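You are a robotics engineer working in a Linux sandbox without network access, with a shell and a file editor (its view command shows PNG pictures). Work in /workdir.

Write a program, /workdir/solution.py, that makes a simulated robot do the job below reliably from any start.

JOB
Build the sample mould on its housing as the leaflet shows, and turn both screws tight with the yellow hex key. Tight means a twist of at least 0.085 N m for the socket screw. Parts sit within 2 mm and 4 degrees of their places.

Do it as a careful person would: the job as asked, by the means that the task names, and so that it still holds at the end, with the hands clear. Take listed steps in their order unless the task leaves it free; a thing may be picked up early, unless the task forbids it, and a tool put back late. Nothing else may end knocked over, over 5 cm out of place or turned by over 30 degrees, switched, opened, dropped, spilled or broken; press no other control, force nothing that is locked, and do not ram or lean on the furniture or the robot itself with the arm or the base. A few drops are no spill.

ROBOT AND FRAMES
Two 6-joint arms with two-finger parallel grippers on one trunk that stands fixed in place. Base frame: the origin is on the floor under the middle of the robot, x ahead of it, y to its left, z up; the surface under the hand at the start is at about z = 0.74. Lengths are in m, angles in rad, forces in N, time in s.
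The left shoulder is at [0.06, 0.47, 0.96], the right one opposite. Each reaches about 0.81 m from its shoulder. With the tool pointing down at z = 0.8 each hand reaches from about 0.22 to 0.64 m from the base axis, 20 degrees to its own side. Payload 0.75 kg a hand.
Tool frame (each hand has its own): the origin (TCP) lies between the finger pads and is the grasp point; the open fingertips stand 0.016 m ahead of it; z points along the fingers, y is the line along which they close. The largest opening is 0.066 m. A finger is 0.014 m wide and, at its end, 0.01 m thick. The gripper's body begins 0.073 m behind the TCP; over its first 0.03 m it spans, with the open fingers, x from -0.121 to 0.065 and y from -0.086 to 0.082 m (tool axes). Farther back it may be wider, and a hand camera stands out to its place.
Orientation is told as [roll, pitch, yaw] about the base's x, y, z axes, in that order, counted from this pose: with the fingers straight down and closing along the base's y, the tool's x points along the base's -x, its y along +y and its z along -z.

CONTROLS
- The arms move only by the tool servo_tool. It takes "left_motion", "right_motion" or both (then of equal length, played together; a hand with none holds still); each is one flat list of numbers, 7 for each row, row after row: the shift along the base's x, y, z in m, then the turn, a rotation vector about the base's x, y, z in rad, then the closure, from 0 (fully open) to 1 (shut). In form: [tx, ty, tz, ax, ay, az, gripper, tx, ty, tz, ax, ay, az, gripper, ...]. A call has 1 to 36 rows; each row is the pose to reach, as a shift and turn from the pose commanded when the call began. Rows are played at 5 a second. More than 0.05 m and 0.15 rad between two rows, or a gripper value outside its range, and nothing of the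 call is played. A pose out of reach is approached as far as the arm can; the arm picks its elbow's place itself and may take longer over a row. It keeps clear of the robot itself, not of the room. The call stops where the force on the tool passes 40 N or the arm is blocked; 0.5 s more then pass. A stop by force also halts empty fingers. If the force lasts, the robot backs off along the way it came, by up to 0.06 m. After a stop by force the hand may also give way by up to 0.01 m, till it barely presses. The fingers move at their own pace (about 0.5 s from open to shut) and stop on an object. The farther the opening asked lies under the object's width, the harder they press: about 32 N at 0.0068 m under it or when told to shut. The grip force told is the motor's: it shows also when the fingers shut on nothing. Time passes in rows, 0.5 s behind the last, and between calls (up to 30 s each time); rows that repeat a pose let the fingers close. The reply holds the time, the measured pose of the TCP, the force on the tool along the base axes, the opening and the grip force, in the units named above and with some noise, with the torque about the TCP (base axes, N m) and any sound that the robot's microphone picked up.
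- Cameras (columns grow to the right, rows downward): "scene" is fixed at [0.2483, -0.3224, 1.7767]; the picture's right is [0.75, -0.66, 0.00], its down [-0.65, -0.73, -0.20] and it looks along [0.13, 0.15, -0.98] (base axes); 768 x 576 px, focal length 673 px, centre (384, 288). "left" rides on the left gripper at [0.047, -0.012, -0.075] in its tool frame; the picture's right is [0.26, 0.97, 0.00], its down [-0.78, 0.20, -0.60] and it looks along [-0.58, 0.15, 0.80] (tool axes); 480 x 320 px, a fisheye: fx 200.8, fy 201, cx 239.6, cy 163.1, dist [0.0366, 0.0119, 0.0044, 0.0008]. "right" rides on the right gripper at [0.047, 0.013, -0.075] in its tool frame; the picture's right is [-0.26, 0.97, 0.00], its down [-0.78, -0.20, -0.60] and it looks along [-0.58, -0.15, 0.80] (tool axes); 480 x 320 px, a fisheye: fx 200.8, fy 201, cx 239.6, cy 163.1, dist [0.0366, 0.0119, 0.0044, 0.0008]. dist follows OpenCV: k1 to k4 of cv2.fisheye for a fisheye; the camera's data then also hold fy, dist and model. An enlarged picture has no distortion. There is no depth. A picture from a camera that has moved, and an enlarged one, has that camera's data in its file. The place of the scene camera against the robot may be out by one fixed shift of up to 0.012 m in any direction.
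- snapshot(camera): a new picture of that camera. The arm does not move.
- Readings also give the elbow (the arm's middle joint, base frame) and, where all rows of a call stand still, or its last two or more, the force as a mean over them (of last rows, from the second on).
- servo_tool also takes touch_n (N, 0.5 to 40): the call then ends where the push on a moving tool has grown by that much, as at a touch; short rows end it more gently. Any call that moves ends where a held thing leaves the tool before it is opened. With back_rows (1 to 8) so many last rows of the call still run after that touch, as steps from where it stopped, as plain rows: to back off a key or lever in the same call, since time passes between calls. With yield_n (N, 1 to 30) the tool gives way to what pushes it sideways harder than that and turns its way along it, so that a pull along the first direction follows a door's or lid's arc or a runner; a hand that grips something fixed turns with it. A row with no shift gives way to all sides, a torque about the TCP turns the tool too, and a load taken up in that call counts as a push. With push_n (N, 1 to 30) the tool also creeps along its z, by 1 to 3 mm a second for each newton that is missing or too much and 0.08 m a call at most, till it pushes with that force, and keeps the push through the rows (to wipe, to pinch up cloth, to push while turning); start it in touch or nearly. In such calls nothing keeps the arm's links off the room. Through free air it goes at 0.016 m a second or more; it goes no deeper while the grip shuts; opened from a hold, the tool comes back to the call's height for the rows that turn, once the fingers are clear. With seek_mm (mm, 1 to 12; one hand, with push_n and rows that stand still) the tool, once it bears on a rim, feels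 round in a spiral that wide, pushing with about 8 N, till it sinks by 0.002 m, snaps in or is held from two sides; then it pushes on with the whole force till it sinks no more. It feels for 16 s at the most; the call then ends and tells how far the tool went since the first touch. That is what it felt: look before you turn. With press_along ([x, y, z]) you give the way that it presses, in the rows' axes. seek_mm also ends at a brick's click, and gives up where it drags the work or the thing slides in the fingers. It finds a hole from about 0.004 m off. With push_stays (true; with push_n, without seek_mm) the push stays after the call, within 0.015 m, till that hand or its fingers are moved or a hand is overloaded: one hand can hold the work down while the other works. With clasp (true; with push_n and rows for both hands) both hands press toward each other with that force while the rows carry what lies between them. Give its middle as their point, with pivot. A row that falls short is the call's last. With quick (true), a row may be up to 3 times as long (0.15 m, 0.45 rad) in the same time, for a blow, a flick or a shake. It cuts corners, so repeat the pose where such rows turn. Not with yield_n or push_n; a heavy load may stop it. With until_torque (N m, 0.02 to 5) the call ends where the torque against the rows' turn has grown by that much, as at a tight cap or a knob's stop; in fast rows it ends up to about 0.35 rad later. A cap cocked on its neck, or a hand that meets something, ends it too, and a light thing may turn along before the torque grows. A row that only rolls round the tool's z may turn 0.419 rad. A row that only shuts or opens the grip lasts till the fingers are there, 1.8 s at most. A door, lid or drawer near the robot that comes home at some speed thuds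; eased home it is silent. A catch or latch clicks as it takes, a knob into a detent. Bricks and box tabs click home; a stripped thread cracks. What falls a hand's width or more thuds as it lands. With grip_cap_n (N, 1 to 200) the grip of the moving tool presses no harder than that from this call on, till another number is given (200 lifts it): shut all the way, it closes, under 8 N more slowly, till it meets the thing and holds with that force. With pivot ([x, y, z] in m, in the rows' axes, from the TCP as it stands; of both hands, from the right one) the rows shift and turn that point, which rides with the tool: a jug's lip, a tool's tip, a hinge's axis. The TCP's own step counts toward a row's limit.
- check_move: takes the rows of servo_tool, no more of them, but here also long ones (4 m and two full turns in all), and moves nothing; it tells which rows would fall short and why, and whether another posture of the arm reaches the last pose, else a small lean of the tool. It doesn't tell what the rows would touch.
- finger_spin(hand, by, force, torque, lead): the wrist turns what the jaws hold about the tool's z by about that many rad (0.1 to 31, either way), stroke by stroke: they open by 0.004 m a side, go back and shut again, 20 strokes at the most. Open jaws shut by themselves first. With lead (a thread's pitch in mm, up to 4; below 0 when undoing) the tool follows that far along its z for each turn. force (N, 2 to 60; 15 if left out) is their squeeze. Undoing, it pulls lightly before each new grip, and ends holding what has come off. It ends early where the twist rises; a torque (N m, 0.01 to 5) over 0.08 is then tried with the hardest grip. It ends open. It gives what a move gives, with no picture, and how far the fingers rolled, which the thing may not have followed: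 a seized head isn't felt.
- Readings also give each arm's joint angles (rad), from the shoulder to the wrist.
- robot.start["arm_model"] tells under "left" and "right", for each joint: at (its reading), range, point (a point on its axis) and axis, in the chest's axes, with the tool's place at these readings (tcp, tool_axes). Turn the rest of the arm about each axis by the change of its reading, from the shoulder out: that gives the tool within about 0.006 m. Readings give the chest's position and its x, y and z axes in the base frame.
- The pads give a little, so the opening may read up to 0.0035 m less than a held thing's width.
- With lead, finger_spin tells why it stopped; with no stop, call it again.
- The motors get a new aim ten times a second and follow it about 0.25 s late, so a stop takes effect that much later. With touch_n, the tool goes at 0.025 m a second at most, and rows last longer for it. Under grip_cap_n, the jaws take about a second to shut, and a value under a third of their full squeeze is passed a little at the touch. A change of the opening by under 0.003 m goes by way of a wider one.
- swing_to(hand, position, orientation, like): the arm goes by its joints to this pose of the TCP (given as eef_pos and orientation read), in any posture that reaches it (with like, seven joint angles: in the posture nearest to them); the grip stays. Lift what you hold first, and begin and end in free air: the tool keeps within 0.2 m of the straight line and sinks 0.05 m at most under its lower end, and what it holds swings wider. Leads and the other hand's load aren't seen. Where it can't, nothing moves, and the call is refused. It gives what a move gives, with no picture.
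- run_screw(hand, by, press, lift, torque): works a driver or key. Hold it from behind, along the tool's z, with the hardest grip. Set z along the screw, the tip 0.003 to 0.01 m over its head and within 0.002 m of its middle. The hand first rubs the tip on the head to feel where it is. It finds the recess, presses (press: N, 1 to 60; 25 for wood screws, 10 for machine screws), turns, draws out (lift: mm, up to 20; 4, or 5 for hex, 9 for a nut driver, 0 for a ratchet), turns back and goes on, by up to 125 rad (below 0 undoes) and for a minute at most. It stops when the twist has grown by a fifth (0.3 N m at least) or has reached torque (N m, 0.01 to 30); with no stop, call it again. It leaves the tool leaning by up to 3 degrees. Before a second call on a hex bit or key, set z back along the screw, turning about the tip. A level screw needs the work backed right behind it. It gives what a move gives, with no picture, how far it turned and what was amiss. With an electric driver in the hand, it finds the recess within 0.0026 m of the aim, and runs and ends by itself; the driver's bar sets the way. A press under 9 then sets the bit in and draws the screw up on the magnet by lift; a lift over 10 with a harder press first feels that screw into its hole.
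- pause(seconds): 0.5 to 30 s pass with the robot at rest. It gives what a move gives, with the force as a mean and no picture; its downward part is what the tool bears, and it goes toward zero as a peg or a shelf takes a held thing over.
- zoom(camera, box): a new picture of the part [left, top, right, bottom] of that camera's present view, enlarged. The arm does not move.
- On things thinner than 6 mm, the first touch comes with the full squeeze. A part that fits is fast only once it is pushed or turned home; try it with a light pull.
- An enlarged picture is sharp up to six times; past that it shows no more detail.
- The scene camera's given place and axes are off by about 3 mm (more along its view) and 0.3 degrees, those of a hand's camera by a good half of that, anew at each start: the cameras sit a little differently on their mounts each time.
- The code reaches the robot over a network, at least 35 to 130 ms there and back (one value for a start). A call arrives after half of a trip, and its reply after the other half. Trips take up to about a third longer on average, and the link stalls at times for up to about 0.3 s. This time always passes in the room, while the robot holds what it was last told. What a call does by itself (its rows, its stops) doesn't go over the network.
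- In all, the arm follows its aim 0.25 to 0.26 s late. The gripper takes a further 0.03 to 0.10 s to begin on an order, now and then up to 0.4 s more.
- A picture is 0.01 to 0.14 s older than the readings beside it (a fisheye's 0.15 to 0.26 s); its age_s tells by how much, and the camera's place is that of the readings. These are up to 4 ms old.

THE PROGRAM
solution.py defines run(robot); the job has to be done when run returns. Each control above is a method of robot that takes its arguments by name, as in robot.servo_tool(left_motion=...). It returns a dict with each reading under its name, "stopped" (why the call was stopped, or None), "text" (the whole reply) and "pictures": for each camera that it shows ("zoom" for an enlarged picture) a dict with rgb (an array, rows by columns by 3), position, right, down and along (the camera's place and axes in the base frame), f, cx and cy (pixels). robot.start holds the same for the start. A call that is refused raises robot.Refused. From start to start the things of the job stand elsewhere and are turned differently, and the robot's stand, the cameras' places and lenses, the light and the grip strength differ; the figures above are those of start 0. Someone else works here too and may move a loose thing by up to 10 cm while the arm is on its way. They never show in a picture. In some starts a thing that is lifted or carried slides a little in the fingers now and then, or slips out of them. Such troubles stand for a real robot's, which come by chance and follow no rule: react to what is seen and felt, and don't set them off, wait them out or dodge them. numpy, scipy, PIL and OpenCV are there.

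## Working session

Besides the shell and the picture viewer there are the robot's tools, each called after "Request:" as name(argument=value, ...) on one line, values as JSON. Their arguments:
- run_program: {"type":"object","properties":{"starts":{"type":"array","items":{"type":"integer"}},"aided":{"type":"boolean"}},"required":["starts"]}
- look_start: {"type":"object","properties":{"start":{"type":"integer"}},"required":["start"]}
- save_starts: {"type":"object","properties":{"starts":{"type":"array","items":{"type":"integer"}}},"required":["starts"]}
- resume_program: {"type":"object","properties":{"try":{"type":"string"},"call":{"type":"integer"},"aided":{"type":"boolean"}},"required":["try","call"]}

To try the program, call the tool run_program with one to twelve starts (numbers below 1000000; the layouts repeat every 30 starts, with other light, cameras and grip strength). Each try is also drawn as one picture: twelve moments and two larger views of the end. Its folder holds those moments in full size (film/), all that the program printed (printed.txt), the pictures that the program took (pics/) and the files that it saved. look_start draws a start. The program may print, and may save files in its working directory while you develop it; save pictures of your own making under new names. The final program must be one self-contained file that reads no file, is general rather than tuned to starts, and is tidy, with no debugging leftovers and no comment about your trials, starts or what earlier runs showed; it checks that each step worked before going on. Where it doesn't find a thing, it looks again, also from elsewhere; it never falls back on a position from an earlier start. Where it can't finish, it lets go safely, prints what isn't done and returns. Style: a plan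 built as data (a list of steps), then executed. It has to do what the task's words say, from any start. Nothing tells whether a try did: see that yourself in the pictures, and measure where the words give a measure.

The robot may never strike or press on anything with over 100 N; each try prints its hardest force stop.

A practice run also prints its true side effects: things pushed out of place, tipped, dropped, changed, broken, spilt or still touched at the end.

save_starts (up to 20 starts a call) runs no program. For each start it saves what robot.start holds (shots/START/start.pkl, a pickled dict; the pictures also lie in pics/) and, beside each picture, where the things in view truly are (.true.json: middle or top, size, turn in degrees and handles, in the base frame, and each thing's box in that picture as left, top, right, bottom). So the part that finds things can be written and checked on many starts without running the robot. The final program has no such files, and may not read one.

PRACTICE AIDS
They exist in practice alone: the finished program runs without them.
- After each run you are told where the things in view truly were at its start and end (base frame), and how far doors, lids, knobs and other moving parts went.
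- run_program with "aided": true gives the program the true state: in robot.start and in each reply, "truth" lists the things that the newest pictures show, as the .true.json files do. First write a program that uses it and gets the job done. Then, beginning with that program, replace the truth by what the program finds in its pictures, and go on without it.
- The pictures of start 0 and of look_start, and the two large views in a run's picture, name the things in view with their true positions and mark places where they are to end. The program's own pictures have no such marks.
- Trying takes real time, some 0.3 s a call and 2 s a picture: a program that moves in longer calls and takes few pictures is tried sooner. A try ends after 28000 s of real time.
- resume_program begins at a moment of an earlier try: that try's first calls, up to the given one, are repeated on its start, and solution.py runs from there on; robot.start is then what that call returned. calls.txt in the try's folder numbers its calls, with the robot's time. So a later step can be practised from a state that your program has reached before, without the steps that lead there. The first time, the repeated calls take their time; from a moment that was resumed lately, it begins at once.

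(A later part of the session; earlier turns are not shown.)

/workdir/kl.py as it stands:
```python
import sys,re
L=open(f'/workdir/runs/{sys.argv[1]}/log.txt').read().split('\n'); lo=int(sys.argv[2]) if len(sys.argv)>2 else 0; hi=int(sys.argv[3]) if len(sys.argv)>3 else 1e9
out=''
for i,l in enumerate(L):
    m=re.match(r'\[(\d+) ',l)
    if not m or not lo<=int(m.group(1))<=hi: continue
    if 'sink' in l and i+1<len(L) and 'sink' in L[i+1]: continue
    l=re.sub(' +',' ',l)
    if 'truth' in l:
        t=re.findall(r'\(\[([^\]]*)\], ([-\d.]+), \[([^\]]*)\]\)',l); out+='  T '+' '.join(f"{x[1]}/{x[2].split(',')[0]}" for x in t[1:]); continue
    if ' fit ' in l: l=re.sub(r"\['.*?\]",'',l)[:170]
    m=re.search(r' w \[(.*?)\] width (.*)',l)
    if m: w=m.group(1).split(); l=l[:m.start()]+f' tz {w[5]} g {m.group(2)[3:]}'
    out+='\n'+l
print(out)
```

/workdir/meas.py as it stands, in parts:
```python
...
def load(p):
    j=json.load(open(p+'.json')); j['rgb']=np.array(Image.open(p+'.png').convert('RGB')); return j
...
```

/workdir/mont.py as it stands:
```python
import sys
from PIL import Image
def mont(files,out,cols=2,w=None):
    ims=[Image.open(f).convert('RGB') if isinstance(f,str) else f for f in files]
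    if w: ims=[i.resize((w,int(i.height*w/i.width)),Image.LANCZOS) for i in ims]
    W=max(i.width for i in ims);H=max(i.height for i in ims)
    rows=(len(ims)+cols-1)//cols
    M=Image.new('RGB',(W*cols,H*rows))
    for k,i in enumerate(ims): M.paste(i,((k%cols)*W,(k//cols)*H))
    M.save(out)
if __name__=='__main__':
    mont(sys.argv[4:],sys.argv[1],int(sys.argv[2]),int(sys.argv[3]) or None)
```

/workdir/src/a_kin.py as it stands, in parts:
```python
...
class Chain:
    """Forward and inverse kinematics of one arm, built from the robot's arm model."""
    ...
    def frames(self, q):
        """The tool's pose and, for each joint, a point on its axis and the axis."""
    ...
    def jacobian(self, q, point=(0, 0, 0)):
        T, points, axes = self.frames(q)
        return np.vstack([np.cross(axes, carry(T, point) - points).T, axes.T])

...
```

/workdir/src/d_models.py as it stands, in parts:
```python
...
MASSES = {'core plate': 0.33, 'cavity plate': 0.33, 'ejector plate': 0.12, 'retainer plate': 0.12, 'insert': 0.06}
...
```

```bash
cd /workdir; python3 kl.py 024_start3
```

```text
[325 0s] fit  Q=0.73 cpu=0.8 housing:0.70/843 key:0.64/437 cavity :0.77/984 bush:0.74/688 screw:0.74/258 | bush[0.4, 0.8, -0.0, -0.1, 0.0, -0.1]  T 157.0/0.825 140.0/0.846
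[325 0s] start tip [0.86 0.13 1.68] yaw -130.0 lean [-0.2 0.1] lag [-0.9 26.2 4.6 -1.7 -0.8 -2.1] tz 0.01 g 146
[327 369s] lifted tip [ 1.34 -1.08 4.01] yaw -130.0 lean [-0.3 0.3] lag [ 2. 49.1 15.1 1.7 -2.4 0.2] tz -0.04 g 146
[328 371s] back tip [ 1.4 -0.74 4.39] yaw -90.3 lean [-0.1 0.3] lag [ 0.3 46.6 1.3 -3.4 3.5 7. ] tz 0. g 146
[341 381s] 4.1(1.6) 2.7(0.7) 2.8(0.3) 0.7(1.0) 0.6(0.6) 0.6(0.6) 0.6(0.7) 0.6(0.6) 0.6(0.6) 0.6(0.6) 0.5(0.7) 0.5(0.7) 0.4(0.7)
[341 381s] sunk tip [-0.5 0.72 0.38] yaw -90.1 lean [-0.1 0.4] lag [ 0.3 -6.9 0.7 0.9 1.9 2.1] tz 0. g 146
[343 393s] turned tip [-1.51 3. 3.35] yaw -49.7 lean [ 0.4 -0.8] lag [-3.2 37.9 11.4 2.9 2.1 -8.7] tz -0.02 g 146  T -13.0/0.825
[344 393s] lifted tip [-1.51 3. 3.35] yaw -49.7 lean [ 0.4 -0.8] lag [-3.2 37.9 11.4 2.9 2.1 -8.7] tz -0.02 g 146
[346 403s] back tip [-1.13 -1.11 2.37] yaw -90.0 lean [0.1 0.1] lag [-1.5 47.6 2.9 -0.9 -1.2 5.5] tz 0. g 146
[352 408s] 3.8(1.6) 3.4(0.9) 1.8(1.2) 0.2(0.5) 0.1(0.5) 0.1(0.3)
[352 408s] sunk tip [-0.02 -0.24 -0.81] yaw -89.9 lean [-0. 0.4] lag [ 0.8 -4. 15. 0.6 3.4 -1.6] tz -0.01 g 146
[354 420s] turned tip [ 0.64 -0.27 -1.77] yaw -49.8 lean [-0. -0.1] lag [-3.1 41.2 19.9 2.3 5.9 -8.1] tz 0.01 g 146  T 45.0/0.824
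[357 421s] lifted tip [-1.21 -0.34 3.02] yaw -49.9 lean [0. 0.1] lag [-1.8 7. 12.2 -1.6 -1.7 -4.3] tz 0. g 146
[359 431s] back tip [ 0.09 -1.8 1.7 ] yaw -90.1 lean [-0. 0.3] lag [-2.9 48.1 1.2 -0.9 4.5 4.5] tz 0. g 146
[373 443s] 3.4(1.8) 2.6(1.1) 1.2(0.9) 1.0(0.9) 1.0(1.0) 1.0(1.0) 1.0(0.9) 0.9(0.9) 0.9(0.9) 0.9(0.9) 1.0(1.2) -0.1(0.9) -0.1(0.4) 0.0(0.4)
[373 443s] sunk tip [ 0.18 0.3 -1.77] yaw -90.0 lean [-0.3 0.4] lag [-1.5 -6.7 14.7 -2.9 3.2 -0.3] tz 0.02 g 146
[375 454s] turned tip [-0.15 -0.08 -2.97] yaw -49.7 lean [-0. -0.3] lag [-1. 40.7 21.7 0.7 2.4 -6.8] tz 0.02 g 146  T 106.0/0.823
[378 456s] lifted tip [0.29 0.18 1.84] yaw -50.1 lean [-0.1 0. ] lag [ 3. 5.1 16.6 -4.7 -4.7 -1.3] tz 0. g 146
[380 466s] back tip [-1.94 -0.71 0.86] yaw -90.1 lean [0.2 0.1] lag [-0.9 49.8 -1.9 -0.2 0.9 8.2] tz 0.01 g 146
[386 471s] 3.0(2.1) 2.2(1.0) 0.9(1.1) 0.5(0.4) 0.4(0.4) 0.3(0.3)
[386 471s] sunk tip [ 0.05 0.41 -2.38] yaw -89.9 lean [-0.2 0.1] lag [-0.8 -1.2 10.9 -2.1 4. -1. ] tz 0.01 g 146
[388 483s] turned tip [-0.36 0.11 -4.28] yaw -49.6 lean [-0. -0.3] lag [-0.9 42.2 21.6 0.8 1.2 -8.8] tz 0.02 g 146  T 166.0/0.823
[391 485s] lifted tip [-0.32 0.1 0.1 ] yaw -50.2 lean [0.2 0. ] lag [ 1.4 4.1 21.3 -0.1 -10.3 -2. ] tz -0.03 g 146
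[393 495s] back tip [-0.26 -0.3 2.17] yaw -90.3 lean [ 0.1 -0.1] lag [-2.9 44.2 0.3 -2.5 2.2 8.6] tz -0.04 g 146
[396 497s] 6.2(0.4) 6.0(0.4) 5.9(0.5)
[396 497s] sunk tip [-0.07 0.6 2.38] yaw -90.0 lean [-0. -0.2] lag [-0.1 -1.4 10. -1.9 4.2 1.3] tz 0.02 g 146
[398 509s] turned tip [-0.51 0.21 2.3 ] yaw -49.5 lean [ 0.1 -0.5] lag [-1.2 37.4 23.6 1.7 0.2 -9.9] tz 0.05 g 146  T 56.0/0.822
[399 509s] lifted tip [-0.51 0.21 2.3 ] yaw -49.5 lean [ 0.1 -0.5] lag [-1.2 37.4 23.6 1.7 0.2 -9.9] tz 0.05 g 146
[401 519s] back tip [ 0.14 -0.62 -0.23] yaw -90.1 lean [0.1 0. ] lag [-3.6 44.3 5.1 -1.9 -1.8 5.5] tz -0.02 g 146
[404 521s] 4.0(0.6) 3.9(0.6) 3.7(0.3)
[404 521s] sunk tip [-0.04 -0.15 -0.73] yaw -90.0 lean [0.1 0.2] lag [ 1.2 -3.3 17.4 0.4 3.5 0.5] tz -0.03 g 146
[405 527s] turned tip [ 0.88 0.76 -1.02] yaw 120.0 lean [ 0.1 -0.2] lag [ 0.5 42.1 -4.6 -3. 7.3 -6. ] tz 0.06 g 146  T 95.0/0.822
[406 527s] CHECKPOINT t 406
[406 527s] lifted tip [ 0.88 0.76 -1.02] yaw 120.0 lean [ 0.1 -0.2] lag [ 0.5 42.1 -4.6 -3. 7.3 -6. ] tz 0.06 g 146
[407 532s] back tip [-0.04 -0.96 -0.4 ] yaw -90.4 lean [-0.1 0.1] lag [-1.8 46.8 0.1 -3.9 3.7 12.8] tz -0.01 g 146
[413 537s] 4.2(1.0) 4.1(0.3) 3.8(0.2) 3.8(0.3) 3.7(0.3) 3.8(0.3)
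[413 537s] sunk tip [-0.47 0.97 -1.04] yaw -90.3 lean [0.1 0. ] lag [ 0.9 -6.7 11.4 0.5 6.4 5.3] tz 0.05 g 147
[414 538s] turned tip [-0.06 1.24 -0.96] yaw -109.5 lean [-0.3 -0.1] lag [-1.4 7.8 0.1 -1.1 9.6 -9.7] tz 0.04 g 147
[415 540s] turned tip [-0.07 1.5 -0.98] yaw -129.9 lean [ 0. -0.] lag [ 1.8 6.5 2.5 3.3 6.5 -7. ] tz 0.01 g 147
[416 541s] turned tip [ 0.51 1.23 -0.93] yaw -150.2 lean [-0.2 -0. ] lag [-2.9 7.4 0.9 -7.3 9.9 0. ] tz 0.05 g 147
[417 543s] turned tip [ 0.82 1.42 -1.17] yaw -170.1 lean [ 0.1 -0.1] lag [ 0. 3.4 8.5 -3.2 2.6 -5.9] tz 0.04 g 147
[418 544s] turned tip [ 1.27 1.34 -1.26] yaw 169.9 lean [0. 0.] lag [-0.6 4. 7.1 -3.4 5. -6.7] tz 0.04 g 147
[419 546s] turned tip [ 1.54 1.14 -1.37] yaw 150.0 lean [-0. -0.2] lag [ 0.7 0.1 -6.6 -6. -0.6 -6.5] tz 0.07 g 147
[420 547s] turned tip [ 0.63 0.8 -1.02] yaw 130.0 lean [ 0.3 -0.4] lag [ 0.6 35.9 3.7 -2.6 -0.2 -5.7] tz 0.07 g 146
[421 548s] turned tip [ 0.68 -0.06 -1.14] yaw 110.3 lean [ 0.2 -0.2] lag [ 1.1 37.8 2. -2.2 3.5 -11.2] tz 0.06 g 146
[422 550s] turned tip [ 0.62 -0.04 -1.36] yaw 89.9 lean [ 0.1 -0.2] lag [-4.2 38.4 1.3 -3.1 3.9 -3.2] tz 0.01 g 146
[423 551s] turned tip [ 0.43 0.22 -1.29] yaw 70.2 lean [ 0.2 -0.3] lag [-3.8 37.5 1.9 -3.8 2.5 -7.5] tz 0.02 g 146
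[424 553s] turned tip [ 0.46 0.18 -1.2 ] yaw 50.2 lean [ 0.1 -0.3] lag [-3.3 37.9 1.1 -4.7 3.5 -7.6] tz 0.09 g 146
[425 554s] turned tip [ 0.48 0.02 -1.23] yaw 30.3 lean [ 0.2 -0.4] lag [-3.3 34.9 6.6 -4.5 -1.2 -9.8] tz 0.09 g 146
[426 555s] turned tip [ 0.55 -0.02 -1.31] yaw 10.0 lean [ 0. -0.4] lag [-1.9 36.8 3.6 0. 1.7 -3.2] tz 0.02 g 146
[427 557s] turned tip [ 0.19 0.48 -1.52] yaw -9.8 lean [ 0.1 -0.4] lag [-2.4 39.2 0. 1.1 2.9 -6.3] tz 0.01 g 146
[428 558s] turned tip [-0.14 1.62 -1.71] yaw -29.7 lean [ 0.1 -0.4] lag [-2.9 -0.6 15.2 1.1 4.4 -8.3] tz 0.04 g 147
[429 560s] turned tip [-0.25 1.7 -1.78] yaw -49.7 lean [-0. -0.5] lag [-1.7 0.2 13.4 -0.8 5.1 -7.1] tz 0.01 g 147
[429 560s] lifted tip [-0.25 1.7 -1.78] yaw -49.7 lean [-0. -0.5] lag [-1.7 0.2 13.4 -0.8 5.1 -7.1] tz 0.01 g 147
[431 570s] back tip [-0.15 -0.78 -0.61] yaw -90.4 lean [-0. 0.1] lag [-2.3 46.8 -2. -2.9 5.4 11.1] tz -0.03 g 146
[434 572s] 5.0(0.8) 4.9(0.5) 4.7(0.4)
[434 572s] sunk tip [-0.47 0.18 -1.04] yaw -90.2 lean [0.1 0. ] lag [ 3.1 -2.1 15.1 0.6 3.6 4.3] tz -0.03 g 146
[435 574s] turned tip [-0.43 0.54 -1.07] yaw -110.1 lean [-0.2 -0.2] lag [-0.3 3.3 8.1 -0.8 3.7 0.2] tz 0.04 g 146
[436 575s] turned tip [-0.21 0.98 -1.2 ] yaw -130.0 lean [ 0.1 -0.1] lag [ 1.8 1.8 10.9 4.5 0.1 -6.2] tz 0.03 g 146
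[437 576s] turned tip [ 0.1 1.09 -1.16] yaw -150.1 lean [-0.1 -0.2] lag [-2.8 3.1 8.1 -6. 3. -2.2] tz 0.01 g 146
[438 578s] turned tip [ 0.62 0.98 -1.07] yaw -169.9 lean [ 0.1 -0. ] lag [ 0.2 1.9 10. -2.2 2.4 -8.9] tz 0.04 g 147
[439 579s] turned tip [ 0.49 0.55 -1.27] yaw 170.1 lean [ 0.1 -0.1] lag [ 0.9 0.6 13.1 -2.4 0.4 -8.5] tz 0.04 g 147
[440 581s] turned tip [ 0.88 0.55 -1.49] yaw 150.0 lean [ 0.2 -0. ] lag [-0.3 -0.3 -6.2 -1.4 -0.5 -8.3] tz 0.06 g 147
[441 582s] turned tip [ 0.68 0.65 -1. ] yaw 129.9 lean [ 0.1 -0.2] lag [ 1.4 40.8 -5.1 -3.8 8.5 -3.5] tz 0.04 g 147
[442 584s] turned tip [ 0.62 0.36 -1.04] yaw 110.2 lean [ 0.2 -0.2] lag [ 0.8 40.3 -2.5 -2.1 6.4 -9.4] tz 0.04 g 146
[443 585s] turned tip [ 0.21 0.87 -1.24] yaw 90.2 lean [-0. -0.3] lag [-2.6 43. -6.4 -6.3 7.7 -5.9] tz 0.02 g 146
[444 586s] turned tip [ 0.67 0.52 -1.3 ] yaw 70.0 lean [ 0.2 -0.2] lag [ 0.6 39.7 -1.3 -2.3 4.9 -7.2] tz 0.04 g 146
[445 588s] turned tip [ 0.66 0.49 -1.4 ] yaw 50.0 lean [ 0.1 -0.3] lag [-3.9 38.6 0.6 -4.8 3.1 -5.2] tz 0.07 g 146
[446 589s] turned tip [ 0.58 0.15 -1.53] yaw 30.3 lean [ 0.2 -0.2] lag [ -4.7 38.8 0.4 -2.6 4.2 -10.3] tz 0.08 g 146
[447 591s] turned tip [ 0.64 -0.06 -1.52] yaw 10.2 lean [ 0.1 -0.4] lag [-2.6 36.2 4.3 1.1 1.4 -6.1] tz 0.09 g 146
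[448 592s] turned tip [ 0.77 0.35 -1.78] yaw -9.8 lean [-0.2 -0.2] lag [-1.7 42.2 -5. -0.9 8.8 -5.6] tz 0.03 g 146
[449 594s] turned tip [ 0.73 0.17 -2.17] yaw -29.9 lean [-0.1 -0.3] lag [-1.6 -3.3 -0.6 -1.3 5.1 -3.6] tz 0.02 g 146
[450 595s] turned tip [-0.47 1.73 -2.05] yaw -50.0 lean [-0.2 -0.3] lag [-0.7 5. 4.7 -2. 13.4 -0.7] tz 0.03 g 147
[450 595s] lifted tip [-0.47 1.73 -2.05] yaw -50.0 lean [-0.2 -0.3] lag [-0.7 5. 4.7 -2. 13.4 -0.7] tz 0.03 g 147
[452 605s] back tip [-2.07 -0.71 2.23] yaw -90.1 lean [ 0.3 -0.3] lag [ 0.2 39.3 1. -1.7 1.3 9.2] tz 0.02 g 146
[455 607s] 7.7(2.2) 7.7(2.1) 7.6(2.1)
[455 607s] sunk tip [-1.96 -0.33 1.94] yaw -89.9 lean [ 0.2 -0.2] lag [5.8 0.9 6.9 2.3 7.2 0.2] tz -0.01 g 146
[456 609s] turned tip [-0.43 1.2 2.17] yaw -109.9 lean [ 0.2 -0.2] lag [ 1.7 0.5 11.9 5. -1.6 -7.5] tz 0.02 g 146
[457 610s] turned tip [-0.03 1.72 2.1 ] yaw -129.7 lean [ 0.1 -0.4] lag [ -3.6 0.2 13.4 1.6 -4.1 -10. ] tz -0.01 g 146
[458 612s] turned tip [-1.23 1.3 1.81] yaw -150.0 lean [ 0.2 -0.3] lag [-2. 1. 12.8 -3.7 -4.5 -3.5] tz 0.03 g 146
[459 613s] turned tip [-0.78 1.84 1.9 ] yaw -170.0 lean [ 0.3 -0.3] lag [ 1.6 1.2 11.2 -1.9 -3.5 -5.2] tz 0.03 g 146
[460 614s] turned tip [-0.13 2.3 1.9 ] yaw 170.1 lean [ 0.3 -0.5] lag [ 0.9 -1.6 16.3 -3.4 -8.5 -8. ] tz 0.02 g 146
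[461 616s] turned tip [0.62 0.68 1.49] yaw 150.1 lean [ 0.3 -0.1] lag [ -1. -2. -2.7 0.2 -4.7 -11. ] tz 0.04 g 146
[462 617s] turned tip [0.5 1.14 1.77] yaw 130.1 lean [ 0.4 -0.5] lag [ 0.2 35.3 5.1 -2.1 -2.8 -8. ] tz 0.06 g 146
[463 619s] turned tip [ 0.91 -0.68 2.09] yaw 109.9 lean [ 0. -0.1] lag [ 2.5 38.4 -0.4 -4.1 8.2 -2. ] tz 0.01 g 146
[464 620s] turned tip [-1.3 0.26 2.03] yaw 90.3 lean [ 0.2 -0.4] lag [-0.7 38.6 0.5 -4. 0.7 -6.4] tz 0.01 g 146
[465 622s] turned tip [-1.19 0.22 2.69] yaw 69.9 lean [ 0.3 -0.3] lag [ 3.5 40. -4.3 -1.2 5.9 -2. ] tz 0.04 g 146
[466 623s] turned tip [-0.07 0.75 1.97] yaw 50.2 lean [ 0.3 -0.3] lag [ 1. 40.7 -0.8 -1.1 2. -9.4] tz 0.02 g 146
[467 625s] turned tip [-0.21 1.43 1.9 ] yaw 30.1 lean [-0. -0.3] lag [ -2. 45.4 -11. 0. 9.6 -4.5] tz 0.03 g 146
[468 626s] turned tip [0.4 1.37 1.92] yaw 10.0 lean [-0.2 -0.3] lag [ -1.6 45. -10.6 -2.4 10.5 -2. ] tz -0.01 g 146
[469 628s] turned tip [-0.42 0.06 -0.88] yaw -9.8 lean [-0.2 -0.2] lag [ 0.3 45.1 -1.2 -1. 2.1 -4.1] tz 0.03 g 146
[470 629s] turned tip [-0.27 0.58 -2.08] yaw -29.8 lean [-0.1 -0.3] lag [-0.3 0.4 -4.2 -1.4 4.9 -3.2] tz 0.01 g 146
[471 630s] turned tip [-0.45 1.22 -2.08] yaw -49.9 lean [-0. -0.5] lag [-0.8 -1.2 15.6 -1. 4.9 -3.2] tz 0.07 g 146  T -134.0/0.822
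```

```bash
cd /workdir; cat > g16.py <<'E'
from dev import *
import pickle
st=pickle.load(open('shots/3/start.pkl','rb'))
for run in ('020_start3','020_start14','020_start0'):
  R=pickle.load(open(f'runs/{run}/rec.pkl','rb'))
  X=[];Y=[];G=[]
  for r in R:
    if r['side']!='right' or r['control']!='swing_to' or r['held']: continue
    ch=Chain(st['arm_model']['right'],np.array(st['chest position']))
    T,pts,ax=ch.frames(r['q']); J=ch.jacobian(r['q'])
    X.append(r['q']-r['cmd']); Y.append(J.T@r['wrench']); G.append([[np.cross(ax[j],T[:3,3]-pts[j])[2],np.cross(ax[j],pts[3]-pts[j])[2],np.cross(ax[j],pts[2]-pts[j])[2],1] for j in range(6)])
  X,Y,G=map(np.array,(X,Y,G))
  for j in range(6):
    A=np.c_[X[:,j],G[:,j]]; c=np.linalg.lstsq(A,Y[:,j],rcond=None)[0]; print(run,j,np.round(c,2),np.std(A@c-Y[:,j]).round(3),Y[:,j].std().round(3),len(A))
E
OMP_NUM_THREADS=1 python3 g16.py
```

```text
020_start3 0 [46.81  0.    0.    0.   -0.03] 0.29 0.301 77
020_start3 1 [114.7   -7.22  22.42 -11.5    2.41] 1.018 1.863 77
020_start3 2 [352.88   4.73   7.5    0.     1.2 ] 1.234 2.318 77
020_start3 3 [ 0.16 -2.61  0.    0.    0.  ] 0.178 0.192 77
020_start3 4 [39.02 -5.42  0.   -9.69  2.31] 0.987 1.043 77
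020_start3 5 [-2.26 -0.    0.   -0.01  0.  ] 0.029 0.03 77
020_start14 0 [205.98   0.     0.     0.    -0.43] 1.029 1.081 69
020_start14 1 [93.82 -9.18  5.98  9.44 -1.41] 1.014 1.806 69
020_start14 2 [242.84  -9.1    7.12   0.    -2.01] 1.549 2.067 69
020_start14 3 [15.73 -2.54  0.    0.   -0.07] 0.34 0.447 69
020_start14 4 [155.73  -0.36  -0.    -5.01   1.1 ] 1.373 1.537 69
020_start14 5 [-0.14 -0.    0.   -0.03 -0.  ] 0.05 0.05 69
020_start0 0 [107.08   0.     0.     0.     0.07] 0.725 0.748 51
020_start0 1 [ 91.68  13.   -12.49   4.46  -0.14] 1.192 1.753 51
020_start0 2 [287.83  23.04 -13.74   0.     0.71] 1.587 2.329 51
020_start0 3 [25.57 -1.79  0.   -0.    0.01] 0.349 0.371 51
020_start0 4 [151.76  12.97   0.    -2.98   0.65] 1.194 1.462 51
020_start0 5 [ 2.52 -0.   -0.   -0.09  0.  ] 0.04 0.042 51
```

```bash
cd /workdir; cat > g17.py <<'E'
from dev import *
import pickle
st=pickle.load(open('shots/3/start.pkl','rb'))
ch=Chain(st['arm_model']['right'],np.array(st['chest position']))
for run in ('019_start63','020_start14','020_start0'):
  R=pickle.load(open(f'runs/{run}/rec.pkl','rb'))
  last=-99
  for held in (None,'cavity plate','bush'):
    X=[];Y=[]
    for r in R:
      if r['side']!='right' or r['held']!=held: continue
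      J=ch.jacobian(r['q'],(0,0,.01)); X.append(-J[2]*9.81); Y.append(r['q']-r['cmd'])
    if not X: continue
    X,Y=np.array(X),np.array(Y)
    print(run,held,len(X),'lever',np.round(np.abs(X).mean(0),2),' slope mrad/(N m per kg)',[round(float(1e3*np.median(Y[m,j]/X[m,j])),1) if (m:=np.abs(X[:,j])>.4).sum()>3 else None for j in range(6)])
E
OMP_NUM_THREADS=1 python3 g17.py; grep lower runs/020_start14/log.txt | sed -n '2p;6p;10p;16p;24p;30p' | tr -s ' '
```

```text
019_start63 None 38 lever [0.   4.81 3.04 0.06 0.65 0.  ]  slope mrad/(N m per kg) [None, 1.4, 2.5, None, 3.2, None]
019_start63 cavity plate 41 lever [0.   5.79 3.78 0.03 1.21 0.  ]  slope mrad/(N m per kg) [None, 10.2, 4.1, None, 4.9, None]
020_start14 None 88 lever [0.   5.35 2.95 0.75 0.45 0.  ]  slope mrad/(N m per kg) [None, 4.3, 2.2, 5.2, 3.1, None]
020_start14 cavity plate 36 lever [0.   6.12 3.32 1.3  0.18 0.  ]  slope mrad/(N m per kg) [None, 2.6, 3.7, 6.2, 7.5, None]
020_start14 bush 38 lever [0.   5.66 3.02 1.   0.37 0.  ]  slope mrad/(N m per kg) [None, 2.3, 2.5, 4.9, 2.4, None]
020_start0 None 66 lever [0.   4.1  2.13 0.5  0.36 0.  ]  slope mrad/(N m per kg) [None, 2.5, 3.0, 4.6, 0.5, None]
020_start0 cavity plate 36 lever [0.   5.48 2.94 1.12 0.15 0.  ]  slope mrad/(N m per kg) [None, 2.5, 3.0, 6.7, 5.3, None]
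020_start0 bush 34 lever [0.   5.29 2.74 0.14 0.03 0.  ]  slope mrad/(N m per kg) [None, 1.9, 4.2, None, None, None]
[63 103s] lower 107.0 [-0.29 0.11 -0. -0. 0.13 -0.26] [-3.2 -1.7 -0.8] 1
[67 106s] lower 99.9 [ 0.02 1.01 -0. 0.26 0.03 0.05] [8.8 2.5 0.6] 0
[74 111s] lower 77.2 [-0.58 -0.39 0. -0.3 0.34 -0.23] [-21.7 -11.4 3.6] 0
[81 117s] lower 67.4 [-0.56 -0.34 0. 0.46 0.74 -0.15] [-28.5 -12.3 2.8] 0
[175 218s] lower 85.2 [-0.96 1.01 -0. 0.03 0.28 -0. ] [-13.6 -6. 2.2] 1
[182 224s] lower 79.1 [-0.6 0.1 -0. -0.07 0.41 0.29] [-16.9 -6.7 3.4] 2
```

```bash
cd /workdir; cat > g18.py <<'E'
from dev import *
import pickle
st=pickle.load(open('shots/3/start.pkl','rb'))
CH={s:Chain(st['arm_model'][s],np.array(st['chest position'])) for s in('left','right')}
D=[]
for f in sorted(glob.glob('runs/*/rec.pkl')):
  for r in pickle.load(open(f,'rb')):
    if r['control']!='swing_to' or r['stopped'] or r['dt']>2: continue
    ch=CH[r['side']]; J=ch.jacobian(r['q'],(0,0,-.1)); Jt=ch.jacobian(r['q'],(0,0,.01))
    D.append((f,r['side'],r['q']-r['q0'],r['q']-r['cmd'],-J[2],-Jt[2],MASSES.get(r['held'],0)))
print(len(D),set(d[0] for d in D))
dq,lag,lev,levt=(np.array([d[k] for d in D]) for k in (2,3,4,5)); m=np.array([d[6] for d in D])
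for j in range(6):
    ok=(np.abs(dq[:,j])>1e-3)&(np.abs(dq[:,j])<.08); s=np.sign(dq[ok,j]); l=lev[ok,j]; w=m[ok]*levt[ok,j]
    A=np.c_[np.ones(ok.sum()),l,w,-s,-s*np.abs(l),-s*np.abs(w)]; y=lag[ok,j]*1e3; W=np.ones(len(y))
    for _ in range(20):
        c=np.linalg.solve(A.T@(A*W[:,None])+np.diag([0,1e-3,1e-4,0,1e-3,1e-4]),A.T@(W*y)); e=y-A@c; W=1/(1+(e/2)**2)
    print(j,ok.sum(),'const,lever,load | half const,lever,load',np.round(c,1),'mad',np.median(np.abs(e)).round(2),'p90',np.percentile(np.abs(e),90).round(1),'lever range',np.percentile(l,[5,95]).round(2))
    fs=np.array([d[0][5:16]+d[1][0] for d in D])[ok]
    print('    per run half resid',{f:(np.median(e[(fs==f)&(s>0)]).round(1).item(),np.median(e[(fs==f)&(s<0)]).round(1).item()) for f in sorted(set(fs)) if ((fs==f)&(s>0)).sum()>8 and ((fs==f)&(s<0)).sum()>8})
E
OMP_NUM_THREADS=1 python3 g18.py
```

```text
839 {'runs/020_start0/rec.pkl', 'runs/020_start14/rec.pkl', 'runs/018_start93/rec.pkl', 'runs/020_start3/rec.pkl', 'runs/018_start63/rec.pkl', 'runs/019_start63/rec.pkl'}
0 197 const,lever,load | half const,lever,load [-0.1  0.   0.   1.2  0.   0. ] mad 0.66 p90 2.3 lever range [-0.  0.]
    per run half resid {np.str_('018_start63r'): (-0.1, -0.2), np.str_('018_start93r'): (0.2, 0.2), np.str_('020_start0/r'): (-0.4, 0.6), np.str_('020_start14r'): (-0.7, 0.4), np.str_('020_start3/r'): (0.0, -0.1)}
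1 440 const,lever,load | half const,lever,load [ 4.6 43.8 45.8 13.8 15.2 16.1] mad 2.45 p90 20.8 lever range [0.33 0.62]
    per run half resid {np.str_('018_start63r'): (-0.1, -2.3), np.str_('018_start93r'): (-0.4, -1.7), np.str_('019_start63r'): (-0.2, 0.9), np.str_('020_start0/r'): (0.7, -0.8), np.str_('020_start14r'): (1.0, -2.8), np.str_('020_start3/r'): (-0.3, 1.2)}
2 552 const,lever,load | half const,lever,load [ 0.9 19.9 10.7  7.  -6.4 16.2] mad 2.99 p90 11.9 lever range [0.18 0.34]
    per run half resid {np.str_('018_start63r'): (1.6, 0.7), np.str_('018_start93r'): (-0.7, -1.2), np.str_('019_start63r'): (-0.8, -0.1), np.str_('020_start0/r'): (1.7, 0.2), np.str_('020_start14r'): (5.0, -1.8), np.str_('020_start3/r'): (0.1, -0.3)}
3 566 const,lever,load | half const,lever,load [ -0.2  75.1 123.9  -1.3  19.5  50.2] mad 2.04 p90 6.5 lever range [-0.07  0.04]
    per run half resid {np.str_('018_start63r'): (1.0, 0.3), np.str_('018_start93r'): (0.8, -0.2), np.str_('019_start63r'): (2.0, -2.4), np.str_('020_start0/r'): (-1.7, 0.5), np.str_('020_start14r'): (-1.2, 0.9), np.str_('020_start3/r'): (-0.1, -0.2)}
4 638 const,lever,load | half const,lever,load [ -0.1  39.6 111.5  -0.4  20.7 -26.6] mad 2.55 p90 6.9 lever range [-0.04  0.06]
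    per run half resid {np.str_('018_start63r'): (-0.5, -0.9), np.str_('018_start93r'): (-0.4, -0.5), np.str_('019_start63r'): (0.6, 0.4), np.str_('020_start0/r'): (0.5, 1.4), np.str_('020_start14r'): (-1.3, 1.4), np.str_('020_start3/r'): (0.2, 0.5)}
5 607 const,lever,load | half const,lever,load [ 0.2  0.   0.  -1.5 -0.  -0. ] mad 2.34 p90 7.3 lever range [-0.  0.]
    per run half resid {np.str_('018_start63r'): (-0.6, -1.2), np.str_('018_start93r'): (0.8, -0.1), np.str_('019_start63r'): (0.9, -1.2), np.str_('020_start0/r'): (-0.3, 1.9), np.str_('020_start14r'): (-0.6, 0.9), np.str_('020_start3/r'): (-0.9, 0.7)}
```

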